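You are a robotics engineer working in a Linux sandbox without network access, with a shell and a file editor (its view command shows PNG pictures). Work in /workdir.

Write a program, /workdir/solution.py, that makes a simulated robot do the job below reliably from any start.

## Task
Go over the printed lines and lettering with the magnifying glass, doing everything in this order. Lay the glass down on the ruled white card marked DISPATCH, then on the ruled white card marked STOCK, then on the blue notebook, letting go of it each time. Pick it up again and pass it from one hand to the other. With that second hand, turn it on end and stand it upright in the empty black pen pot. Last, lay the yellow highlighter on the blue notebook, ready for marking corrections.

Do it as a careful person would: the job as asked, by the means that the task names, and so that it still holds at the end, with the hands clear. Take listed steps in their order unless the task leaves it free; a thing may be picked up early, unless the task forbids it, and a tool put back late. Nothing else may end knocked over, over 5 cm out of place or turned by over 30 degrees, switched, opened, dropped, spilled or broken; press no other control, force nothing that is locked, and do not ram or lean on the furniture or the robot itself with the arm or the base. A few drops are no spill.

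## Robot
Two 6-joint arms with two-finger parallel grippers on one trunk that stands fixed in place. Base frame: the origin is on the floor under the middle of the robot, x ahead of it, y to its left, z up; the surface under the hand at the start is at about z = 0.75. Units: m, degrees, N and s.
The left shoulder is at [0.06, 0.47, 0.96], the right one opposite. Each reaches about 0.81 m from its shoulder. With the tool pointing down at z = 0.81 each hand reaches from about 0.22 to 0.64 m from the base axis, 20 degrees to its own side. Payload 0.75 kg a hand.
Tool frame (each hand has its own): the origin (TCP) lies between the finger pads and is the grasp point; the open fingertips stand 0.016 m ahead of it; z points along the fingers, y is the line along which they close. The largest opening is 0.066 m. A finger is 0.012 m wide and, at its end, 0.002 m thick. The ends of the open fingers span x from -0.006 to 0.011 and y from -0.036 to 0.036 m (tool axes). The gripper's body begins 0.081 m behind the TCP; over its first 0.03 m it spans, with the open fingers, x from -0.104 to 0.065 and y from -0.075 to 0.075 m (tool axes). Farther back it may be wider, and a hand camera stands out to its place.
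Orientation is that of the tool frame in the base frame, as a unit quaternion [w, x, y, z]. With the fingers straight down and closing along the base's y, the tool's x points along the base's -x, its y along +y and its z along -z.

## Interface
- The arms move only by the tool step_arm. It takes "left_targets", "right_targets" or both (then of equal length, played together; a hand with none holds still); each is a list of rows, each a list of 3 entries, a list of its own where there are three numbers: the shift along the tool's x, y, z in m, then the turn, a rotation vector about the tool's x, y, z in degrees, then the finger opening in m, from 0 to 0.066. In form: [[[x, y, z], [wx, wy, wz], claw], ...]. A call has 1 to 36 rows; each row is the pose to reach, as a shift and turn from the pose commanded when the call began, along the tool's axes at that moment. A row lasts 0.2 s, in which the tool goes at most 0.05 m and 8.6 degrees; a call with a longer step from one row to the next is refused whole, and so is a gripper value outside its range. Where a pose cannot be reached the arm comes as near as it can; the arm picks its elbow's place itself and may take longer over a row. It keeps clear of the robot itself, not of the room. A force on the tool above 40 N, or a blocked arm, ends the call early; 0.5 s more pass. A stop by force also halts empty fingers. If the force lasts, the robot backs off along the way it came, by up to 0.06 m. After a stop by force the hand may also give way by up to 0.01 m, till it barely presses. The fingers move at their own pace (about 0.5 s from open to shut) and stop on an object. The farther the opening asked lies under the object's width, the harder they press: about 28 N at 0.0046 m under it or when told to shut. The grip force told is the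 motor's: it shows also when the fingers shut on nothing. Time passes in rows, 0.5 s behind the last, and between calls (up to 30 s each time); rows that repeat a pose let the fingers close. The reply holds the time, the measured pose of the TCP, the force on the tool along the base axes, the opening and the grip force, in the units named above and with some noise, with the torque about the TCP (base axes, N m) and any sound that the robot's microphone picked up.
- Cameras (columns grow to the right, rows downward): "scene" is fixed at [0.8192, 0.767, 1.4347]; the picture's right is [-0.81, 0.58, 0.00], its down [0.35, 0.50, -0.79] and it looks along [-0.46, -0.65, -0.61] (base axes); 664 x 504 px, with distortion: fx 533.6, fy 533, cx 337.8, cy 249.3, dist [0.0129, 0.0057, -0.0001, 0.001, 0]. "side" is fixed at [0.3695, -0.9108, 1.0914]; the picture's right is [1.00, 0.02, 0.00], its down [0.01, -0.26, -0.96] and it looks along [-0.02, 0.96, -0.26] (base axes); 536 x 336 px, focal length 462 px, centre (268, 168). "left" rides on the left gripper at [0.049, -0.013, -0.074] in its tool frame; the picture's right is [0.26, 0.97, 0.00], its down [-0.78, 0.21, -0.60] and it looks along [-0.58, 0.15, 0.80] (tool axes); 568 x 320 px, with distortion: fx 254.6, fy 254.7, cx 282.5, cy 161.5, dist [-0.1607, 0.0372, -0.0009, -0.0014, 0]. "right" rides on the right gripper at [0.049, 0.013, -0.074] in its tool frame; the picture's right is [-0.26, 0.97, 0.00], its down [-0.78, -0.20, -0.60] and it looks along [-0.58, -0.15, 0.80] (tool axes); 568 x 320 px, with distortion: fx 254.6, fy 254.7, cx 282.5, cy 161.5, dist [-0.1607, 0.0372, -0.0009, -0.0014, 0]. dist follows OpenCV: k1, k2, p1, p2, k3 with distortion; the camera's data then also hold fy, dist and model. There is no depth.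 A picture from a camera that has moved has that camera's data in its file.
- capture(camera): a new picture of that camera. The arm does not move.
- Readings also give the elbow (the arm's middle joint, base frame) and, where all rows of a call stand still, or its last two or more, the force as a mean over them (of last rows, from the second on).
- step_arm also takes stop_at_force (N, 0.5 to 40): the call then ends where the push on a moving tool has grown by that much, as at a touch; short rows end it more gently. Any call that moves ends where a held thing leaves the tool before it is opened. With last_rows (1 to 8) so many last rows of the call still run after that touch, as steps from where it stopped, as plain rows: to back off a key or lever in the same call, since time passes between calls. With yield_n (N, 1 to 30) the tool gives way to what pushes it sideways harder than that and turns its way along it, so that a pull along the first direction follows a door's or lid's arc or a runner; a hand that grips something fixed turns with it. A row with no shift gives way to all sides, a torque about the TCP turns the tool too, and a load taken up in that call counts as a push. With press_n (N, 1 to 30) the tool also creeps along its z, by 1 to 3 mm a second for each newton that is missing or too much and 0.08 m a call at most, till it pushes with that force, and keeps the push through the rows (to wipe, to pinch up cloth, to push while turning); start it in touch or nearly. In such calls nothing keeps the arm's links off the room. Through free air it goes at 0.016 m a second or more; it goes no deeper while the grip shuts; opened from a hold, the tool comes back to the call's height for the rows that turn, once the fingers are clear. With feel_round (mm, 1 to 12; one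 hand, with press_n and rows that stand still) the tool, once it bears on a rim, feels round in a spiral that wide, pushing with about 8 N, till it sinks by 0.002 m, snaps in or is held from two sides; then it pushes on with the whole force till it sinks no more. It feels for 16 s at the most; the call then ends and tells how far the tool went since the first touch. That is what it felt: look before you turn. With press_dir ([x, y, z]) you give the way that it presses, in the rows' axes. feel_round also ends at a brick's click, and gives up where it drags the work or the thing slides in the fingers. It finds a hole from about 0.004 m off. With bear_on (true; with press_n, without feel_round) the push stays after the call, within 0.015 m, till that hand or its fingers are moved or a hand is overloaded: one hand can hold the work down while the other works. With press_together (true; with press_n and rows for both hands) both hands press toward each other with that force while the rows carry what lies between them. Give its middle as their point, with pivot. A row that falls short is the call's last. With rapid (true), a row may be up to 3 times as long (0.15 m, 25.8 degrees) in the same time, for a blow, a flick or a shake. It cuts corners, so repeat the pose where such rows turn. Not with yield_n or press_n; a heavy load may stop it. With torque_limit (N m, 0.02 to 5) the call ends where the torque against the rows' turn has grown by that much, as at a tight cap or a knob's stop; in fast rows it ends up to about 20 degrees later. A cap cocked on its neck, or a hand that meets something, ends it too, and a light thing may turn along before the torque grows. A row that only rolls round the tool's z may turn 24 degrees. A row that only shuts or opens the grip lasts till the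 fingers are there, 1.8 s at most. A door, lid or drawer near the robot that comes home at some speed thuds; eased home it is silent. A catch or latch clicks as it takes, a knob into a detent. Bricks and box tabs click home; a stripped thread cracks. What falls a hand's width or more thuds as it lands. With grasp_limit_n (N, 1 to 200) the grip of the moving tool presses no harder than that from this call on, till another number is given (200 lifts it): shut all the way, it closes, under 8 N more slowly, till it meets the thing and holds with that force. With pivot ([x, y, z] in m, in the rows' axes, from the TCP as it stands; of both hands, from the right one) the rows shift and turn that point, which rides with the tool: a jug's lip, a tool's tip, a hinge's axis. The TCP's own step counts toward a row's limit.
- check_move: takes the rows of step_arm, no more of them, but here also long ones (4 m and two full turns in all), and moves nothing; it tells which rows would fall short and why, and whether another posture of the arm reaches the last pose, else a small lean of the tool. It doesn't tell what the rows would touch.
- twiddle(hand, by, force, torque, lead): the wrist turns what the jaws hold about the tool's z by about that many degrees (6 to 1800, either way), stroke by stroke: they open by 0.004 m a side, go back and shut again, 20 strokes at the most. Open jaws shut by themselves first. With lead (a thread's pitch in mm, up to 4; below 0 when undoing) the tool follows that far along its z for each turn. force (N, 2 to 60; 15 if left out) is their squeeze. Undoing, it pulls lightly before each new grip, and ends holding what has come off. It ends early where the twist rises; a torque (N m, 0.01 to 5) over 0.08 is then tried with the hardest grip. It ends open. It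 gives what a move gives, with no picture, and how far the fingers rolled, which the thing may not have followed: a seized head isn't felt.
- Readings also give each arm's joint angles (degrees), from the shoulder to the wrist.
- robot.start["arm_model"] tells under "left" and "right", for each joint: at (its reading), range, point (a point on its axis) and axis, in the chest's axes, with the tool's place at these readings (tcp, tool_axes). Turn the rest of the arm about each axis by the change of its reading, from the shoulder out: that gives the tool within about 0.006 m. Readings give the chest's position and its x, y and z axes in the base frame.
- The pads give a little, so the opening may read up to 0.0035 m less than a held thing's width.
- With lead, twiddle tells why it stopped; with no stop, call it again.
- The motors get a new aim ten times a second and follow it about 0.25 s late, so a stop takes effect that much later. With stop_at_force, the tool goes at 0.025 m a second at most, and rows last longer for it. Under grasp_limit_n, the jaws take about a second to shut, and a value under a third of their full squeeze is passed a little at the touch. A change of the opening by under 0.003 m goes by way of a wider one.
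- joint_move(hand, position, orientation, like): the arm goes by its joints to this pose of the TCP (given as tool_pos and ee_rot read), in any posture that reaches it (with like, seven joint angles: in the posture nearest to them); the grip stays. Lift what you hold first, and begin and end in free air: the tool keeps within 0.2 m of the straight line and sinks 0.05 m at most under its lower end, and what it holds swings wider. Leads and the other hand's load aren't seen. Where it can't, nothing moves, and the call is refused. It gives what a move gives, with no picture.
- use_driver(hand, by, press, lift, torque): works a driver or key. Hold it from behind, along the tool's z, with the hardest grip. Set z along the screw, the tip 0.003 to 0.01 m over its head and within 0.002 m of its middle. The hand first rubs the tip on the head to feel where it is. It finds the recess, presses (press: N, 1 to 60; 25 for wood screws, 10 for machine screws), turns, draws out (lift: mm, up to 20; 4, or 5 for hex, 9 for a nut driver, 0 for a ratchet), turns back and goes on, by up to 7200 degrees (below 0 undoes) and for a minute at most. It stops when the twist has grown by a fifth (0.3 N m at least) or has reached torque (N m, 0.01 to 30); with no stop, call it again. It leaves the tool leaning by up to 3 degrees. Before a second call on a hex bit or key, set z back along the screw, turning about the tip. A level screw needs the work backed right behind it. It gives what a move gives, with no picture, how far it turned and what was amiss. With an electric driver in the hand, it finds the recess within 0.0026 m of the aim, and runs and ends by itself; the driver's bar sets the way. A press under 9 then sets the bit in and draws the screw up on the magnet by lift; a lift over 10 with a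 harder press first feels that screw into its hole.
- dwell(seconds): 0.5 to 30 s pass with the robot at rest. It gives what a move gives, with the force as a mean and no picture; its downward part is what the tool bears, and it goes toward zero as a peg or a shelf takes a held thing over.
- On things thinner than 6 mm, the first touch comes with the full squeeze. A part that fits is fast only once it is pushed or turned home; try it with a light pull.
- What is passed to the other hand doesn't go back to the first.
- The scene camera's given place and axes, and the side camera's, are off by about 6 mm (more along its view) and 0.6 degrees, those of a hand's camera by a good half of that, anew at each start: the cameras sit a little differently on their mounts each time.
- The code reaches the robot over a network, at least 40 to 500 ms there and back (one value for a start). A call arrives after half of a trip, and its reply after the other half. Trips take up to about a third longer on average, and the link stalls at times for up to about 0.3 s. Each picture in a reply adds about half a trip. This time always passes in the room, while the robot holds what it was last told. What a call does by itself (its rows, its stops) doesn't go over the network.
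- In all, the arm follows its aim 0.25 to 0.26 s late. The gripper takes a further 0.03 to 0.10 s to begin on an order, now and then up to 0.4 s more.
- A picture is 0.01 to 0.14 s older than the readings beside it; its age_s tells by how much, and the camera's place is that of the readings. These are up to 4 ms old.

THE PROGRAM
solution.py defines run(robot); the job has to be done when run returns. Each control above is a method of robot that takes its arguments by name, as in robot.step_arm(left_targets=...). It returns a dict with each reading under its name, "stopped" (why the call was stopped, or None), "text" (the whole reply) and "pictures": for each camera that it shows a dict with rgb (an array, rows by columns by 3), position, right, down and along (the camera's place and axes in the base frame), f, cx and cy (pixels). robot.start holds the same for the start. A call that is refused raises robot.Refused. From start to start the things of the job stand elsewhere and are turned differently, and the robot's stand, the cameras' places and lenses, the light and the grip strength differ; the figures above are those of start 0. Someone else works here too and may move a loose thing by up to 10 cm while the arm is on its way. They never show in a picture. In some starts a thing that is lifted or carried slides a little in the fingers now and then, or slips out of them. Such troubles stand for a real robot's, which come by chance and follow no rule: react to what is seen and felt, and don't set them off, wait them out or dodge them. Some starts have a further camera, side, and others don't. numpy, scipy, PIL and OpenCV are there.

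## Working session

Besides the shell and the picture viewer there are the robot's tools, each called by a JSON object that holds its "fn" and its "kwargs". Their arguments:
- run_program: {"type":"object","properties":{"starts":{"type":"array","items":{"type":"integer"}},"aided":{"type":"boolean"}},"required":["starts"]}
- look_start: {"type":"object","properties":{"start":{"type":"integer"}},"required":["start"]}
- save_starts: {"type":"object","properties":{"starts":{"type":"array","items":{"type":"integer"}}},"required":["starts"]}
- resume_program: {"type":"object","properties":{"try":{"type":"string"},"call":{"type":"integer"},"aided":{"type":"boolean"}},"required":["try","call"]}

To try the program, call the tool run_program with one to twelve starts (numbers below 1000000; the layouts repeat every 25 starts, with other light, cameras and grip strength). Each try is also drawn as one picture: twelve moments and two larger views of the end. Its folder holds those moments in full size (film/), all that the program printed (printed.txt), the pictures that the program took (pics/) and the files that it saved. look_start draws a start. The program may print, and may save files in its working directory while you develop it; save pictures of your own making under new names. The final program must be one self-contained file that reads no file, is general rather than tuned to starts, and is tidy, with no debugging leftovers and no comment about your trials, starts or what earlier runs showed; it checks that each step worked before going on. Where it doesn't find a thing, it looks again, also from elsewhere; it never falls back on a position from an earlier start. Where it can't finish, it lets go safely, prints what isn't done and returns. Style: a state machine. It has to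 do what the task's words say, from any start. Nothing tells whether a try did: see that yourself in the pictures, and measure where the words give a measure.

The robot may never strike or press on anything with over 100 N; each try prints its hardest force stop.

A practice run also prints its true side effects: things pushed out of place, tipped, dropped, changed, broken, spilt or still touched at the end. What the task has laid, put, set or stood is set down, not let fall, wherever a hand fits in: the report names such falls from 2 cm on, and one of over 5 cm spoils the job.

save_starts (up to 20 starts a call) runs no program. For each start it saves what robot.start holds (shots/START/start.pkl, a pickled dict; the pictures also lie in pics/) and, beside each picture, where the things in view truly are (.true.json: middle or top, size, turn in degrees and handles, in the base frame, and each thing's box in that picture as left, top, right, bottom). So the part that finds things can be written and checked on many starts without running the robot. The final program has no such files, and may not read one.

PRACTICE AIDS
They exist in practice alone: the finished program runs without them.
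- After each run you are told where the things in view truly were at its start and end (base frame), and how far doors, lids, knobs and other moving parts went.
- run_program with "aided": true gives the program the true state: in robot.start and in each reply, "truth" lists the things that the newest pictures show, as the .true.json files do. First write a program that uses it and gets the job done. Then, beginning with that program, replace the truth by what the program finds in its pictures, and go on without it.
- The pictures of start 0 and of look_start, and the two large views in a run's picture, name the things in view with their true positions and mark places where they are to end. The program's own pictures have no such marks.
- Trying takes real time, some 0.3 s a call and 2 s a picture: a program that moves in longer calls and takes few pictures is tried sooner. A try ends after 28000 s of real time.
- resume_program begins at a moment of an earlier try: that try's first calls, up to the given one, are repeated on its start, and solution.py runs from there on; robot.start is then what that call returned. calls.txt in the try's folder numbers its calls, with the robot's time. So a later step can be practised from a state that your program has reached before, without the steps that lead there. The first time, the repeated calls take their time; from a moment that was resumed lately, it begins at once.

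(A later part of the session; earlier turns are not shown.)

```bash
cd /workdir; mkdir -p dev view; cat > dev/truth.py <<'E'
import json,glob,pickle,numpy as np
def things(s):
    out={}
    for f in sorted(glob.glob(f'/workdir/shots/{s}/pics/*.true.json')):
        for t in json.load(open(f))['things']:
            out.setdefault(t['name'],t)
    return out
def start(s): return pickle.load(open(f'/workdir/shots/{s}/start.pkl','rb'))
E
python3 - <<'E'
import sys; sys.path.insert(0,'dev')
from truth import *
for s in range(40):
    T=things(s); d=start(s)
    print('==',s, 'L',d['left_tool_pos'],'R',d['right_tool_pos'],'cam',d['pictures']['scene']['position'],list(d['pictures']), d['chest position'], d['arm_model']['left']['point'][1])
    if s<27:
      for n,t in T.items():
        print('    ',n,t['centre'],t.get('size'),t.get('yaw'),t.get('handles',''))
E
```

```text
== 0 L [0.4507, 0.3921, 1.0585] R [0.351, -0.049, 1.0324] cam [0.8192 0.767  1.4347] ['scene', 'right', 'left', 'side'] [-0.0001, 0.0001, 0.96] [0.06, 0.47, 0.0]
     magnifying glass [0.34, 0.123, 0.759] [0.19, 0.083, 0.018] 58.0 [[0.315, 0.083, 0.759]]
     dispatch card [0.587, 0.184, 0.75] [0.127, 0.076, 0.0] 82.0 
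     index card [0.385, 0.265, 0.75] [0.127, 0.076, 0.0] -136.0 
     notebook [0.39, -0.12, 0.756] [0.155, 0.21, 0.013] -90.0 
     pen pot [0.647, 0.425, 0.799] [0.08, 0.08, 0.098] 120.0 
     highlighter [0.273, -0.301, 0.758] [0.122, 0.017, 0.017] 1.0 
     letter scale tare button [0.529, -0.07, 0.769] None None [[0.529, -0.07, 0.771]]
     letter scale [0.615, -0.015, 0.759] [0.17, 0.22, 0.018] -90.0 
     strip of staples [0.697, 0.173, 0.753] [0.025, 0.009, 0.005] -90.0 
== 1 L [0.4045, 0.3381, 1.086] R [0.3514, -0.0451, 1.0329] cam [0.7357 0.49   1.6667] ['scene', 'right', 'left', 'side'] [-0.0, -0.0001, 0.9601] [0.06, 0.47, 0.0]
     magnifying glass [0.379, 0.069, 0.759] [0.19, 0.083, 0.018] 157.0 [[0.423, 0.05, 0.759]]
     dispatch card [0.611, 0.241, 0.75] [0.127, 0.076, 0.0] -4.0 
     index card [0.353, 0.302, 0.75] [0.127, 0.076, 0.0] 174.0 
     notebook [0.422, -0.148, 0.756] [0.155, 0.21, 0.013] 90.0 
     pen pot [0.604, 0.383, 0.799] [0.08, 0.08, 0.098] -23.0 
     highlighter [0.323, -0.314, 0.758] [0.122, 0.017, 0.017] 61.0 
     letter scale tare button [0.579, -0.07, 0.769] None None [[0.579, -0.07, 0.771]]
     letter scale [0.665, -0.015, 0.759] [0.17, 0.22, 0.018] -90.0 
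== 2 L [0.273, 0.0988, 1.0681] R [0.2626, -0.1229, 1.0705] cam [ 0.6175 -0.4514  1.5735] ['scene', 'right', 'left', 'side'] [0.0, 0.0001, 0.9599] [0.06, 0.47, 0.0]
     magnifying glass [0.284, 0.016, 0.759] [0.19, 0.083, 0.018] 97.0 [[0.29, -0.031, 0.759]]
     dispatch card [0.435, 0.212, 0.75] [0.127, 0.076, 0.0] 98.0 
     index card [0.293, 0.185, 0.75] [0.127, 0.076, 0.0] -170.0 
     notebook [0.369, -0.183, 0.756] [0.155, 0.21, 0.013] 91.0 
     pen pot [0.61, 0.146, 0.799] [0.08, 0.08, 0.098] -35.0 
     highlighter [0.365, -0.314, 0.758] [0.122, 0.017, 0.017] -21.0 
     letter scale tare button [0.529, -0.12, 0.769] None None [[0.529, -0.12, 0.771]]
== 3 L [0.3239, 0.1441, 1.0335] R [0.3385, -0.1039, 1.0331] cam [ 0.669  -0.9094  1.7306] ['scene', 'right', 'left', 'side'] [-0.0001, 0.0001, 0.96] [0.06, 0.47, 0.0]
     magnifying glass [0.482, 0.025, 0.759] [0.19, 0.083, 0.018] 87.0 [[0.479, -0.023, 0.759]]
     dispatch card [0.6, 0.096, 0.75] [0.127, 0.076, 0.0] -174.0 
     index card [0.425, 0.189, 0.75] [0.127, 0.076, 0.0] 157.0 
     notebook [0.44, -0.17, 0.756] [0.155, 0.21, 0.013] -90.0 
     pen pot [0.615, 0.352, 0.799] [0.08, 0.08, 0.098] -60.0 
     highlighter [0.322, -0.33, 0.758] [0.122, 0.017, 0.017] 137.0 
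     letter scale tare button [0.579, -0.12, 0.769] None None [[0.579, -0.12, 0.771]]
     letter scale [0.665, -0.065, 0.759] [0.17, 0.22, 0.018] -90.0 
== 4 L [0.3422, 0.2412, 1.0613] R [0.3517, -0.0428, 1.0319] cam [0.8045 0.6645 1.5303] ['scene', 'right', 'left', 'side'] [-0.0001, -0.0, 0.96] [0.06, 0.47, 0.0]
     magnifying glass [0.362, 0.077, 0.759] [0.19, 0.083, 0.018] -127.0 [[0.391, 0.115, 0.759]]
     dispatch card [0.512, 0.209, 0.75] [0.127, 0.076, 0.0] 92.0 
     index card [0.295, 0.253, 0.75] [0.127, 0.076, 0.0] -162.0 
     notebook [0.32, -0.15, 0.756] [0.155, 0.21, 0.013] 85.0 
     pen pot [0.675, 0.399, 0.799] [0.08, 0.08, 0.098] 45.0 
     highlighter [0.311, -0.308, 0.758] [0.122, 0.017, 0.017] 124.0 
     letter scale tare button [0.529, -0.07, 0.769] None None [[0.529, -0.07, 0.771]]
     letter scale [0.615, -0.015, 0.759] [0.17, 0.22, 0.018] -90.0 
== 5 L [0.3058, 0.1786, 1.0714] R [0.2807, -0.0749, 1.0934] cam [ 0.7481 -0.6038  1.4856] ['scene', 'right', 'left', 'side'] [-0.0, 0.0002, 0.96] [0.06, 0.47, 0.0]
     magnifying glass [0.312, 0.074, 0.759] [0.19, 0.083, 0.018] -132.0 [[0.344, 0.11, 0.759]]
     dispatch card [0.54, 0.229, 0.75] [0.127, 0.076, 0.0] 5.0 
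     index card [0.296, 0.298, 0.75] [0.127, 0.076, 0.0] 158.0 
     notebook [0.305, -0.161, 0.756] [0.155, 0.21, 0.013] -88.0 
     pen pot [0.452, 0.353, 0.799] [0.08, 0.08, 0.098] -113.0 
     highlighter [0.289, -0.33, 0.758] [0.122, 0.017, 0.017] 38.0 
     letter scale tare button [0.479, -0.07, 0.769] None None [[0.479, -0.07, 0.771]]
     letter scale [0.565, -0.015, 0.759] [0.17, 0.22, 0.018] -90.0 
== 6 L [0.3461, 0.2355, 1.0852] R [0.3424, -0.0899, 1.0333] cam [0.8088 0.5549 1.4008] ['scene', 'right', 'left', 'side'] [0.0001, -0.0001, 0.9602] [0.06, 0.47, 0.0]
     magnifying glass [0.328, 0.096, 0.759] [0.19, 0.083, 0.018] -7.0 [[0.281, 0.102, 0.759]]
     dispatch card [0.563, 0.15, 0.75] [0.127, 0.076, 0.0] -3.0 
     index card [0.363, 0.249, 0.75] [0.127, 0.076, 0.0] -116.0 
     notebook [0.333, -0.094, 0.756] [0.155, 0.21, 0.013] -66.0 
     pen pot [0.602, 0.266, 0.799] [0.08, 0.08, 0.098] -128.0 
     highlighter [0.363, -0.317, 0.758] [0.122, 0.017, 0.017] -126.0 
     letter scale tare button [0.529, -0.07, 0.769] None None [[0.529, -0.07, 0.771]]
     letter scale [0.615, -0.015, 0.759] [0.17, 0.22, 0.018] -90.0 
== 7 L [0.3591, 0.2838, 1.0814] R [0.3515, -0.0417, 1.0318] cam [ 0.552  -0.7193  1.4184] ['scene', 'right', 'left', 'side'] [-0.0001, -0.0001, 0.96] [0.06, 0.47, 0.0]
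     magnifying glass [0.314, 0.091, 0.759] [0.19, 0.083, 0.018] -2.0 [[0.266, 0.093, 0.759]]
     dispatch card [0.534, 0.174, 0.75] [0.127, 0.076, 0.0] -98.0 
     index card [0.438, 0.296, 0.75] [0.127, 0.076, 0.0] 94.0 
     notebook [0.359, -0.157, 0.756] [0.155, 0.21, 0.013] 89.0 
     pen pot [0.599, 0.43, 0.799] [0.08, 0.08, 0.098] 126.0 
     highlighter [0.347, -0.3, 0.758] [0.122, 0.017, 0.017] 47.0 
     letter scale tare button [0.529, -0.07, 0.769] None None [[0.529, -0.07, 0.771]]
     letter scale [0.615, -0.015, 0.759] [0.17, 0.22, 0.018] -90.0 
== 8 L [0.2826, 0.2139, 1.1301] R [0.2901, -0.0146, 1.0744] cam [ 0.7298 -0.3411  1.548 ] ['scene', 'right', 'left', 'side'] [-0.0001, -0.0002, 0.96] [0.06, 0.47, 0.0]
     magnifying glass [0.335, 0.153, 0.759] [0.19, 0.083, 0.018] -180.0 [[0.383, 0.153, 0.759]]
     dispatch card [0.52, 0.209, 0.75] [0.127, 0.076, 0.0] 11.0 
     index card [0.384, 0.359, 0.75] [0.127, 0.076, 0.0] -102.0 
     notebook [0.366, -0.013, 0.756] [0.155, 0.21, 0.013] -94.0 
     pen pot [0.551, 0.354, 0.799] [0.08, 0.08, 0.098] -75.0 
     highlighter [0.436, -0.181, 0.758] [0.122, 0.017, 0.017] -170.0 
     letter scale tare button [0.529, -0.02, 0.769] None None [[0.529, -0.02, 0.771]]
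== 9 L [0.3792, 0.2794, 1.0937] R [0.2791, -0.0769, 1.0578] cam [ 0.5752 -0.5448  1.6581] ['scene', 'right', 'left', 'side'] [-0.0002, -0.0, 0.9602] [0.06, 0.47, 0.0]
     magnifying glass [0.342, 0.046, 0.759] [0.19, 0.083, 0.018] 1.0 [[0.294, 0.045, 0.759]]
     dispatch card [0.608, 0.189, 0.75] [0.127, 0.076, 0.0] -123.0 
     index card [0.343, 0.328, 0.75] [0.127, 0.076, 0.0] 42.0 
     notebook [0.312, -0.095, 0.756] [0.155, 0.21, 0.013] -89.0 
     pen pot [0.49, 0.389, 0.799] [0.08, 0.08, 0.098] -118.0 
     highlighter [0.295, -0.31, 0.758] [0.122, 0.017, 0.017] -33.0 
     letter scale tare button [0.529, -0.07, 0.769] None None [[0.529, -0.07, 0.771]]
     letter scale [0.615, -0.015, 0.759] [0.17, 0.22, 0.018] -90.0 
== 10 L [0.4012, 0.3559, 1.0792] R [0.2896, -0.0138, 1.0321] cam [ 0.662  -0.5797  1.4097] ['scene', 'right', 'left', 'side'] [-0.0001, 0.0001, 0.96] [0.06, 0.47, 0.0]
     magnifying glass [0.341, 0.181, 0.759] [0.19, 0.083, 0.018] -101.0 [[0.35, 0.228, 0.759]]
     dispatch card [0.498, 0.188, 0.75] [0.127, 0.076, 0.0] 9.0 
     index card [0.267, 0.371, 0.75] [0.127, 0.076, 0.0] -96.0 
     notebook [0.34, -0.07, 0.756] [0.155, 0.21, 0.013] -90.0 
     pen pot [0.506, 0.359, 0.799] [0.08, 0.08, 0.098] -113.0 
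     highlighter [0.34, -0.244, 0.758] [0.122, 0.017, 0.017] -140.0 
     letter scale tare button [0.479, -0.02, 0.769] None None [[0.479, -0.02, 0.771]]
     letter scale [0.565, 0.035, 0.759] [0.17, 0.22, 0.018] -90.0 
     strip of staples [0.647, 0.223, 0.753] [0.025, 0.009, 0.005] -90.0 
     open staple box [0.655, 0.21, 0.755] [0.058, 0.034, 0.011] -90.0 
== 11 L [0.292, 0.2016, 1.1368] R [0.3537, -0.0248, 1.0314] cam [0.527  0.7729 1.5847] ['scene', 'right', 'left', 'side'] [-0.0001, 0.0, 0.9601] [0.06, 0.47, 0.0]
     magnifying glass [0.329, 0.135, 0.759] [0.19, 0.083, 0.018] 50.0 [[0.299, 0.098, 0.759]]
     dispatch card [0.49, 0.231, 0.75] [0.127, 0.076, 0.0] 71.0 
     index card [0.29, 0.21, 0.75] [0.127, 0.076, 0.0] -90.0 
     notebook [0.336, -0.107, 0.756] [0.155, 0.21, 0.013] 11.0 
     pen pot [0.601, 0.43, 0.799] [0.08, 0.08, 0.098] -142.0 
     highlighter [0.281, -0.306, 0.758] [0.122, 0.017, 0.017] 12.0 
     letter scale tare button [0.479, -0.07, 0.769] None None [[0.479, -0.07, 0.771]]
     letter scale [0.565, -0.015, 0.759] [0.17, 0.22, 0.018] -90.0 
     strip of staples [0.652, 0.147, 0.753] [0.025, 0.009, 0.005] -90.0 
== 12 L [0.3576, 0.2839, 1.0685] R [0.3517, -0.0424, 1.0326] cam [0.6362 0.6768 1.5434] ['scene', 'right', 'left', 'side'] [-0.0, 0.0001, 0.9599] [0.06, 0.47, 0.0]
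     magnifying glass [0.307, 0.215, 0.759] [0.19, 0.083, 0.018] 44.0 [[0.273, 0.182, 0.759]]
     dispatch card [0.594, 0.247, 0.75] [0.127, 0.076, 0.0] 100.0 
     index card [0.376, 0.399, 0.75] [0.127, 0.076, 0.0] 154.0 
     notebook [0.322, -0.064, 0.756] [0.155, 0.21, 0.013] -26.0 
     pen pot [0.668, 0.368, 0.799] [0.08, 0.08, 0.098] 177.0 
     highlighter [0.404, -0.242, 0.758] [0.122, 0.017, 0.017] -9.0 
     letter scale tare button [0.529, -0.02, 0.769] None None [[0.529, -0.02, 0.771]]
     letter scale [0.615, 0.035, 0.759] [0.17, 0.22, 0.018] -90.0 
== 13 L [0.3151, 0.1619, 1.0687] R [0.3413, -0.0944, 1.0334] cam [0.5518 0.4436 1.5884] ['scene', 'right', 'left', 'side'] [-0.0, 0.0, 0.96] [0.06, 0.47, 0.0]
     magnifying glass [0.312, 0.075, 0.759] [0.19, 0.083, 0.018] -24.0 [[0.269, 0.095, 0.759]]
     dispatch card [0.542, 0.136, 0.75] [0.127, 0.076, 0.0] -169.0 
     index card [0.323, 0.199, 0.75] [0.127, 0.076, 0.0] 106.0 
     notebook [0.332, -0.204, 0.756] [0.155, 0.21, 0.013] -98.0 
     pen pot [0.454, 0.283, 0.799] [0.08, 0.08, 0.098] -66.0 
     highlighter [0.411, -0.346, 0.758] [0.122, 0.017, 0.017] -156.0 
     letter scale tare button [0.529, -0.12, 0.769] None None [[0.529, -0.12, 0.771]]
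     letter scale [0.615, -0.065, 0.759] [0.17, 0.22, 0.018] -90.0 
== 14 L [0.3409, 0.2919, 1.1139] R [0.2896, -0.0118, 1.0322] cam [ 0.767  -0.4752  1.4991] ['scene', 'right', 'left', 'side'] [0.0001, -0.0, 0.9601] [0.06, 0.47, 0.0]
     magnifying glass [0.311, 0.113, 0.759] [0.19, 0.083, 0.018] 62.0 [[0.288, 0.071, 0.759]]
     dispatch card [0.467, 0.175, 0.75] [0.127, 0.076, 0.0] -32.0 
     index card [0.319, 0.321, 0.75] [0.127, 0.076, 0.0] -179.0 
     notebook [0.34, -0.12, 0.756] [0.155, 0.21, 0.013] -90.0 
     pen pot [0.481, 0.404, 0.799] [0.08, 0.08, 0.098] -73.0 
     highlighter [0.287, -0.258, 0.758] [0.122, 0.017, 0.017] -15.0 
     letter scale tare button [0.479, -0.07, 0.769] None None [[0.479, -0.07, 0.771]]
     letter scale [0.565, -0.015, 0.759] [0.17, 0.22, 0.018] -90.0 
== 15 L [0.387, 0.3268, 1.0733] R [0.3489, -0.0618, 1.0331] cam [0.1781 0.77   1.4211] ['scene', 'right', 'left', 'side'] [-0.0001, -0.0, 0.9602] [0.06, 0.47, 0.0]
     magnifying glass [0.279, 0.083, 0.759] [0.19, 0.083, 0.018] 142.0 [[0.317, 0.054, 0.759]]
     dispatch card [0.498, 0.31, 0.75] [0.127, 0.076, 0.0] 95.0 
     index card [0.299, 0.29, 0.75] [0.127, 0.076, 0.0] 1.0 
     notebook [0.305, -0.118, 0.756] [0.155, 0.21, 0.013] 87.0 
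     pen pot [0.614, 0.284, 0.799] [0.08, 0.08, 0.098] 93.0 
     highlighter [0.278, -0.316, 0.758] [0.122, 0.017, 0.017] -51.0 
     letter scale tare button [0.479, -0.07, 0.769] None None [[0.479, -0.07, 0.771]]
     letter scale [0.565, -0.015, 0.759] [0.17, 0.22, 0.018] -90.0 
     strip of staples [0.647, 0.173, 0.753] [0.025, 0.009, 0.005] -90.0 
     letter tray [0.635, -0.25, 0.782] [0.255, 0.345, 0.065] -90.0 
     open staple box [0.655, 0.16, 0.755] [0.058, 0.034, 0.011] -90.0 
== 16 L [0.27, 0.1076, 1.0814] R [0.3413, -0.0947, 1.0333] cam [0.7794 0.4426 1.5807] ['scene', 'right', 'left', 'side'] [0.0, -0.0, 0.96] [0.06, 0.47, 0.0]
     magnifying glass [0.437, 0.078, 0.759] [0.19, 0.083, 0.018] 103.0 [[0.448, 0.032, 0.759]]
     dispatch card [0.59, 0.159, 0.75] [0.127, 0.076, 0.0] 163.0 
     index card [0.32, 0.068, 0.75] [0.127, 0.076, 0.0] -102.0 
     notebook [0.419, -0.17, 0.756] [0.155, 0.21, 0.013] -107.0 
     pen pot [0.536, 0.353, 0.799] [0.08, 0.08, 0.098] 56.0 
     highlighter [0.392, -0.359, 0.758] [0.122, 0.017, 0.017] -152.0 
     letter scale tare button [0.579, -0.12, 0.769] None None [[0.579, -0.12, 0.771]]
     letter scale [0.665, -0.065, 0.759] [0.17, 0.22, 0.018] -90.0 
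== 17 L [0.3877, 0.2872, 1.0822] R [0.3475, -0.0671, 1.033] cam [ 0.7412 -0.3284  1.6148] ['scene', 'right', 'left', 'side'] [-0.0, -0.0, 0.9601] [0.06, 0.47, 0.0]
     magnifying glass [0.302, 0.041, 0.759] [0.19, 0.083, 0.018] 179.0 [[0.35, 0.04, 0.759]]
     dispatch card [0.611, 0.199, 0.75] [0.127, 0.076, 0.0] -82.0 
     index card [0.325, 0.229, 0.75] [0.127, 0.076, 0.0] 162.0 
     notebook [0.368, -0.137, 0.756] [0.155, 0.21, 0.013] -75.0 
     pen pot [0.508, 0.363, 0.799] [0.08, 0.08, 0.098] 0.0 
     highlighter [0.395, -0.317, 0.758] [0.122, 0.017, 0.017] -62.0 
     letter scale tare button [0.529, -0.07, 0.769] None None [[0.529, -0.07, 0.771]]
     letter scale [0.615, -0.015, 0.759] [0.17, 0.22, 0.018] -90.0 
== 18 L [0.3426, 0.241, 1.1035] R [0.3503, -0.0518, 1.0323] cam [0.7849 0.7596 1.4147] ['scene', 'right', 'left', 'side'] [0.0001, -0.0001, 0.96] [0.06, 0.47, 0.0]
     magnifying glass [0.431, 0.172, 0.759] [0.19, 0.083, 0.018] -131.0 [[0.462, 0.208, 0.759]]
     dispatch card [0.653, 0.155, 0.75] [0.127, 0.076, 0.0] 22.0 
     index card [0.458, 0.282, 0.75] [0.127, 0.076, 0.0] -172.0 
     notebook [0.44, -0.12, 0.756] [0.155, 0.21, 0.013] -90.0 
     pen pot [0.738, 0.313, 0.799] [0.08, 0.08, 0.098] 50.0 
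     highlighter [0.327, -0.261, 0.758] [0.122, 0.017, 0.017] 2.0 
     letter scale tare button [0.579, -0.07, 0.769] None None [[0.579, -0.07, 0.771]]
     letter scale [0.665, -0.015, 0.759] [0.17, 0.22, 0.018] -90.0 
== 19 L [0.406, 0.3286, 1.0873] R [0.2899, 0.0057, 1.0321] cam [ 0.6628 -0.6517  1.415 ] ['scene', 'right', 'left', 'side'] [-0.0001, -0.0, 0.96] [0.06, 0.47, 0.0]
     magnifying glass [0.32, 0.153, 0.759] [0.19, 0.083, 0.018] -3.0 [[0.272, 0.155, 0.759]]
     dispatch card [0.507, 0.225, 0.75] [0.127, 0.076, 0.0] -172.0 
     index card [0.277, 0.356, 0.75] [0.127, 0.076, 0.0] -86.0 
     notebook [0.369, -0.095, 0.756] [0.155, 0.21, 0.013] -100.0 
     pen pot [0.555, 0.457, 0.799] [0.08, 0.08, 0.098] -61.0 
     highlighter [0.337, -0.278, 0.758] [0.122, 0.017, 0.017] 168.0 
     letter scale tare button [0.529, -0.02, 0.769] None None [[0.529, -0.02, 0.771]]
     letter scale [0.615, 0.035, 0.759] [0.17, 0.22, 0.018] -90.0 
== 20 L [0.3415, 0.241, 1.0854] R [0.2903, -0.0049, 1.0319] cam [0.7569 0.616  1.4832] ['scene', 'right', 'left', 'side'] [0.0, -0.0001, 0.9599] [0.06, 0.47, 0.0]
     magnifying glass [0.365, 0.116, 0.759] [0.19, 0.083, 0.018] -87.0 [[0.362, 0.164, 0.759]]
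     dispatch card [0.45, 0.19, 0.75] [0.127, 0.076, 0.0] -90.0 
     index card [0.291, 0.351, 0.75] [0.127, 0.076, 0.0] 103.0 
     notebook [0.34, -0.12, 0.756] [0.155, 0.21, 0.013] -90.0 
     pen pot [0.496, 0.4, 0.799] [0.08, 0.08, 0.098] 112.0 
     highlighter [0.28, -0.232, 0.758] [0.122, 0.017, 0.017] 169.0 
     letter scale tare button [0.479, -0.07, 0.769] None None [[0.479, -0.07, 0.771]]
     letter scale [0.565, -0.015, 0.759] [0.17, 0.22, 0.018] -90.0 
== 21 L [0.2895, 0.2037, 1.1155] R [0.3374, -0.1078, 1.0331] cam [ 0.8212 -0.0401  1.6379] ['scene', 'right', 'left', 'side'] [0.0002, -0.0002, 0.9602] [0.06, 0.47, 0.0]
     magnifying glass [0.343, 0.093, 0.759] [0.19, 0.083, 0.018] -2.0 [[0.295, 0.094, 0.759]]
     dispatch card [0.403, 0.25, 0.75] [0.127, 0.076, 0.0] 85.0 
     index card [0.261, 0.203, 0.75] [0.127, 0.076, 0.0] -93.0 
     notebook [0.314, -0.147, 0.756] [0.155, 0.21, 0.013] 81.0 
     pen pot [0.571, 0.305, 0.799] [0.08, 0.08, 0.098] -162.0 
     highlighter [0.402, -0.316, 0.758] [0.122, 0.017, 0.017] -51.0 
     letter scale tare button [0.529, -0.07, 0.769] None None [[0.529, -0.07, 0.771]]
     letter scale [0.615, -0.015, 0.759] [0.17, 0.22, 0.018] -90.0 
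== 22 L [0.3283, 0.2602, 1.0763] R [0.3492, -0.0587, 1.0322] cam [0.8574 0.3132 1.6775] ['scene', 'right', 'left', 'side'] [-0.0, -0.0002, 0.9599] [0.06, 0.47, 0.0]
     magnifying glass [0.401, 0.053, 0.759] [0.19, 0.083, 0.018] 147.0 [[0.441, 0.027, 0.759]]
     dispatch card [0.623, 0.247, 0.75] [0.127, 0.076, 0.0] 1.0 
     index card [0.439, 0.298, 0.75] [0.127, 0.076, 0.0] -58.0 
     notebook [0.386, -0.153, 0.756] [0.155, 0.21, 0.013] -83.0 
     pen pot [0.6, 0.377, 0.799] [0.08, 0.08, 0.098] -179.0 
     highlighter [0.352, -0.301, 0.758] [0.122, 0.017, 0.017] 25.0 
     letter scale tare button [0.579, -0.12, 0.769] None None [[0.579, -0.12, 0.771]]
     letter scale [0.665, -0.065, 0.759] [0.17, 0.22, 0.018] -90.0 
== 23 L [0.3624, 0.2859, 1.0701] R [0.2899, -0.0183, 1.0746] cam [ 0.7603 -0.6267  1.4199] ['scene', 'right', 'left', 'side'] [-0.0002, -0.0001, 0.96] [0.06, 0.47, 0.0]
     magnifying glass [0.352, 0.135, 0.759] [0.19, 0.083, 0.018] -165.0 [[0.398, 0.147, 0.759]]
     dispatch card [0.588, 0.282, 0.75] [0.127, 0.076, 0.0] -74.0 
     index card [0.332, 0.363, 0.75] [0.127, 0.076, 0.0] 124.0 
     notebook [0.398, -0.085, 0.756] [0.155, 0.21, 0.013] 65.0 
     pen pot [0.598, 0.462, 0.799] [0.08, 0.08, 0.098] 136.0 
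     highlighter [0.368, -0.275, 0.758] [0.122, 0.017, 0.017] 170.0 
     letter scale tare button [0.579, -0.02, 0.769] None None [[0.579, -0.02, 0.771]]
== 24 L [0.2829, 0.2141, 1.1422] R [0.2752, -0.0908, 1.0874] cam [0.7322 0.6292 1.5124] ['scene', 'right', 'left', 'side'] [0.0, 0.0001, 0.9597] [0.06, 0.47, 0.0]
     magnifying glass [0.351, 0.06, 0.759] [0.19, 0.083, 0.018] 172.0 [[0.398, 0.053, 0.759]]
     dispatch card [0.491, 0.264, 0.75] [0.127, 0.076, 0.0] -126.0 
     index card [0.284, 0.244, 0.75] [0.127, 0.076, 0.0] -72.0 
     notebook [0.39, -0.17, 0.756] [0.155, 0.21, 0.013] -90.0 
     pen pot [0.652, 0.267, 0.799] [0.08, 0.08, 0.098] 143.0 
     highlighter [0.29, -0.293, 0.758] [0.122, 0.017, 0.017] 23.0 
     letter scale tare button [0.529, -0.12, 0.769] None None [[0.529, -0.12, 0.771]]
== 25 L [0.3422, 0.291, 1.0645] R [0.3508, -0.0528, 1.0322] cam [ 0.8185 -0.3068  1.7071] ['scene', 'right', 'left', 'side'] [-0.0001, 0.0, 0.96] [0.06, 0.47, 0.0]
     magnifying glass [0.34, 0.123, 0.759] [0.19, 0.083, 0.018] 58.0 [[0.315, 0.083, 0.759]]
     dispatch card [0.587, 0.184, 0.75] [0.127, 0.076, 0.0] 82.0 
     index card [0.385, 0.265, 0.75] [0.127, 0.076, 0.0] -136.0 
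     notebook [0.39, -0.12, 0.756] [0.155, 0.21, 0.013] -90.0 
     pen pot [0.647, 0.425, 0.799] [0.08, 0.08, 0.098] 120.0 
     highlighter [0.273, -0.301, 0.758] [0.122, 0.017, 0.017] 1.0 
     letter scale tare button [0.529, -0.07, 0.769] None None [[0.529, -0.07, 0.771]]
     letter scale [0.615, -0.015, 0.759] [0.17, 0.22, 0.018] -90.0 
== 26 L [0.3438, 0.2385, 1.075] R [0.2781, -0.0828, 1.0782] cam [0.8349 0.5926 1.5284] ['scene', 'right', 'left', 'side'] [-0.0001, -0.0001, 0.96] [0.06, 0.47, 0.0]
     magnifying glass [0.379, 0.069, 0.759] [0.19, 0.083, 0.018] 157.0 [[0.423, 0.05, 0.759]]
     dispatch card [0.611, 0.241, 0.75] [0.127, 0.076, 0.0] -4.0 
     index card [0.353, 0.302, 0.75] [0.127, 0.076, 0.0] 174.0 
     notebook [0.422, -0.148, 0.756] [0.155, 0.21, 0.013] 90.0 
     pen pot [0.604, 0.383, 0.799] [0.08, 0.08, 0.098] -23.0 
     highlighter [0.323, -0.314, 0.758] [0.122, 0.017, 0.017] 61.0 
     letter scale tare button [0.579, -0.07, 0.769] None None [[0.579, -0.07, 0.771]]
== 27 L [0.3286, 0.133, 1.0342] R [0.2764, -0.0882, 1.0878] cam [0.7493 0.4398 1.4681] ['scene', 'right', 'left', 'side'] [-0.0001, -0.0, 0.96] [0.06, 0.47, 0.0]
== 28 L [0.3242, 0.1432, 1.0336] R [0.3439, -0.0848, 1.0331] cam [0.7389 1.0372 2.179 ] ['scene', 'right', 'left', 'side'] [0.0, 0.0001, 0.9601] [0.06, 0.47, 0.0]
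== 29 L [0.2809, 0.2164, 1.1496] R [0.3392, -0.1017, 1.0333] cam [ 0.7911 -0.6551  1.4759] ['scene', 'right', 'left', 'side'] [0.0001, 0.0002, 0.96] [0.06, 0.47, 0.0]
== 30 L [0.2735, 0.2251, 1.1647] R [0.3423, -0.0917, 1.0335] cam [-0.3304  0.5039  1.3966] ['scene', 'right', 'left', 'side'] [-0.0001, -0.0, 0.9599] [0.06, 0.47, 0.0]
== 31 L [0.2904, 0.2033, 1.121] R [0.3421, -0.0912, 1.0335] cam [ 0.774  -0.5317  1.5142] ['scene', 'right', 'left', 'side'] [-0.0001, 0.0001, 0.96] [0.06, 0.47, 0.0]
== 32 L [0.3507, 0.2272, 1.0682] R [0.2887, -0.0298, 1.0672] cam [ 0.6971 -0.6666  1.4217] ['scene', 'right', 'left', 'side'] [-0.0002, 0.0001, 0.9601] [0.06, 0.47, 0.0]
== 33 L [0.324, 0.2656, 1.1295] R [0.2897, -0.0098, 1.0321] cam [ 0.6094 -0.4864  1.4915] ['scene', 'right', 'left', 'side'] [-0.0001, 0.0001, 0.9601] [0.06, 0.47, 0.0]
== 34 L [0.2954, 0.1963, 1.1175] R [0.346, -0.0734, 1.0327] cam [0.8089 0.7421 1.4128] ['scene', 'right', 'left', 'side'] [0.0001, 0.0, 0.96] [0.06, 0.47, 0.0]
== 35 L [0.3994, 0.397, 1.0704] R [0.2898, -0.0025, 1.0637] cam [ 0.326  -0.6255  1.4742] ['scene', 'right', 'left', 'side'] [-0.0001, -0.0001, 0.9601] [0.06, 0.47, 0.0]
== 36 L [0.2775, 0.2212, 1.1524] R [0.354, -0.022, 1.032] cam [0.3989 0.8639 1.4989] ['scene', 'right', 'left', 'side'] [0.0001, -0.0002, 0.9602] [0.06, 0.47, 0.0]
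== 37 L [0.3725, 0.3128, 1.0769] R [0.2866, -0.0453, 1.0851] cam [ 0.729  -0.3411  1.658 ] ['scene', 'right', 'left', 'side'] [0.0001, -0.0, 0.9601] [0.06, 0.47, 0.0]
== 38 L [0.3123, 0.1674, 1.1082] R [0.3324, -0.1214, 1.0335] cam [ 0.7126 -0.6163  1.4222] ['scene', 'right', 'left', 'side'] [-0.0, -0.0002, 0.9599] [0.06, 0.47, 0.0]
== 39 L [0.3505, 0.3528, 1.118] R [0.2876, -0.0365, 1.081] cam [0.687  0.6041 1.5559] ['scene', 'right', 'left', 'side'] [0.0001, 0.0001, 0.96] [0.06, 0.47, 0.0]
```

```bash
cd /workdir; python3 - <<'E'
import cv2,numpy as np
for k in range(0,30,6):
    ims=[]
    for s in range(k,k+6):
        im=cv2.imread(f'shots/{s}/pics/000_scene.png'); 
        im=cv2.resize(im,(664,504)); cv2.putText(im,str(s),(5,25),0,0.9,(0,255,255),2); ims.append(im)
    cv2.imwrite(f'view/sc{k}.png',np.vstack([np.hstack(ims[:3]),np.hstack(ims[3:])]))
E
```

```text
(no output)
```

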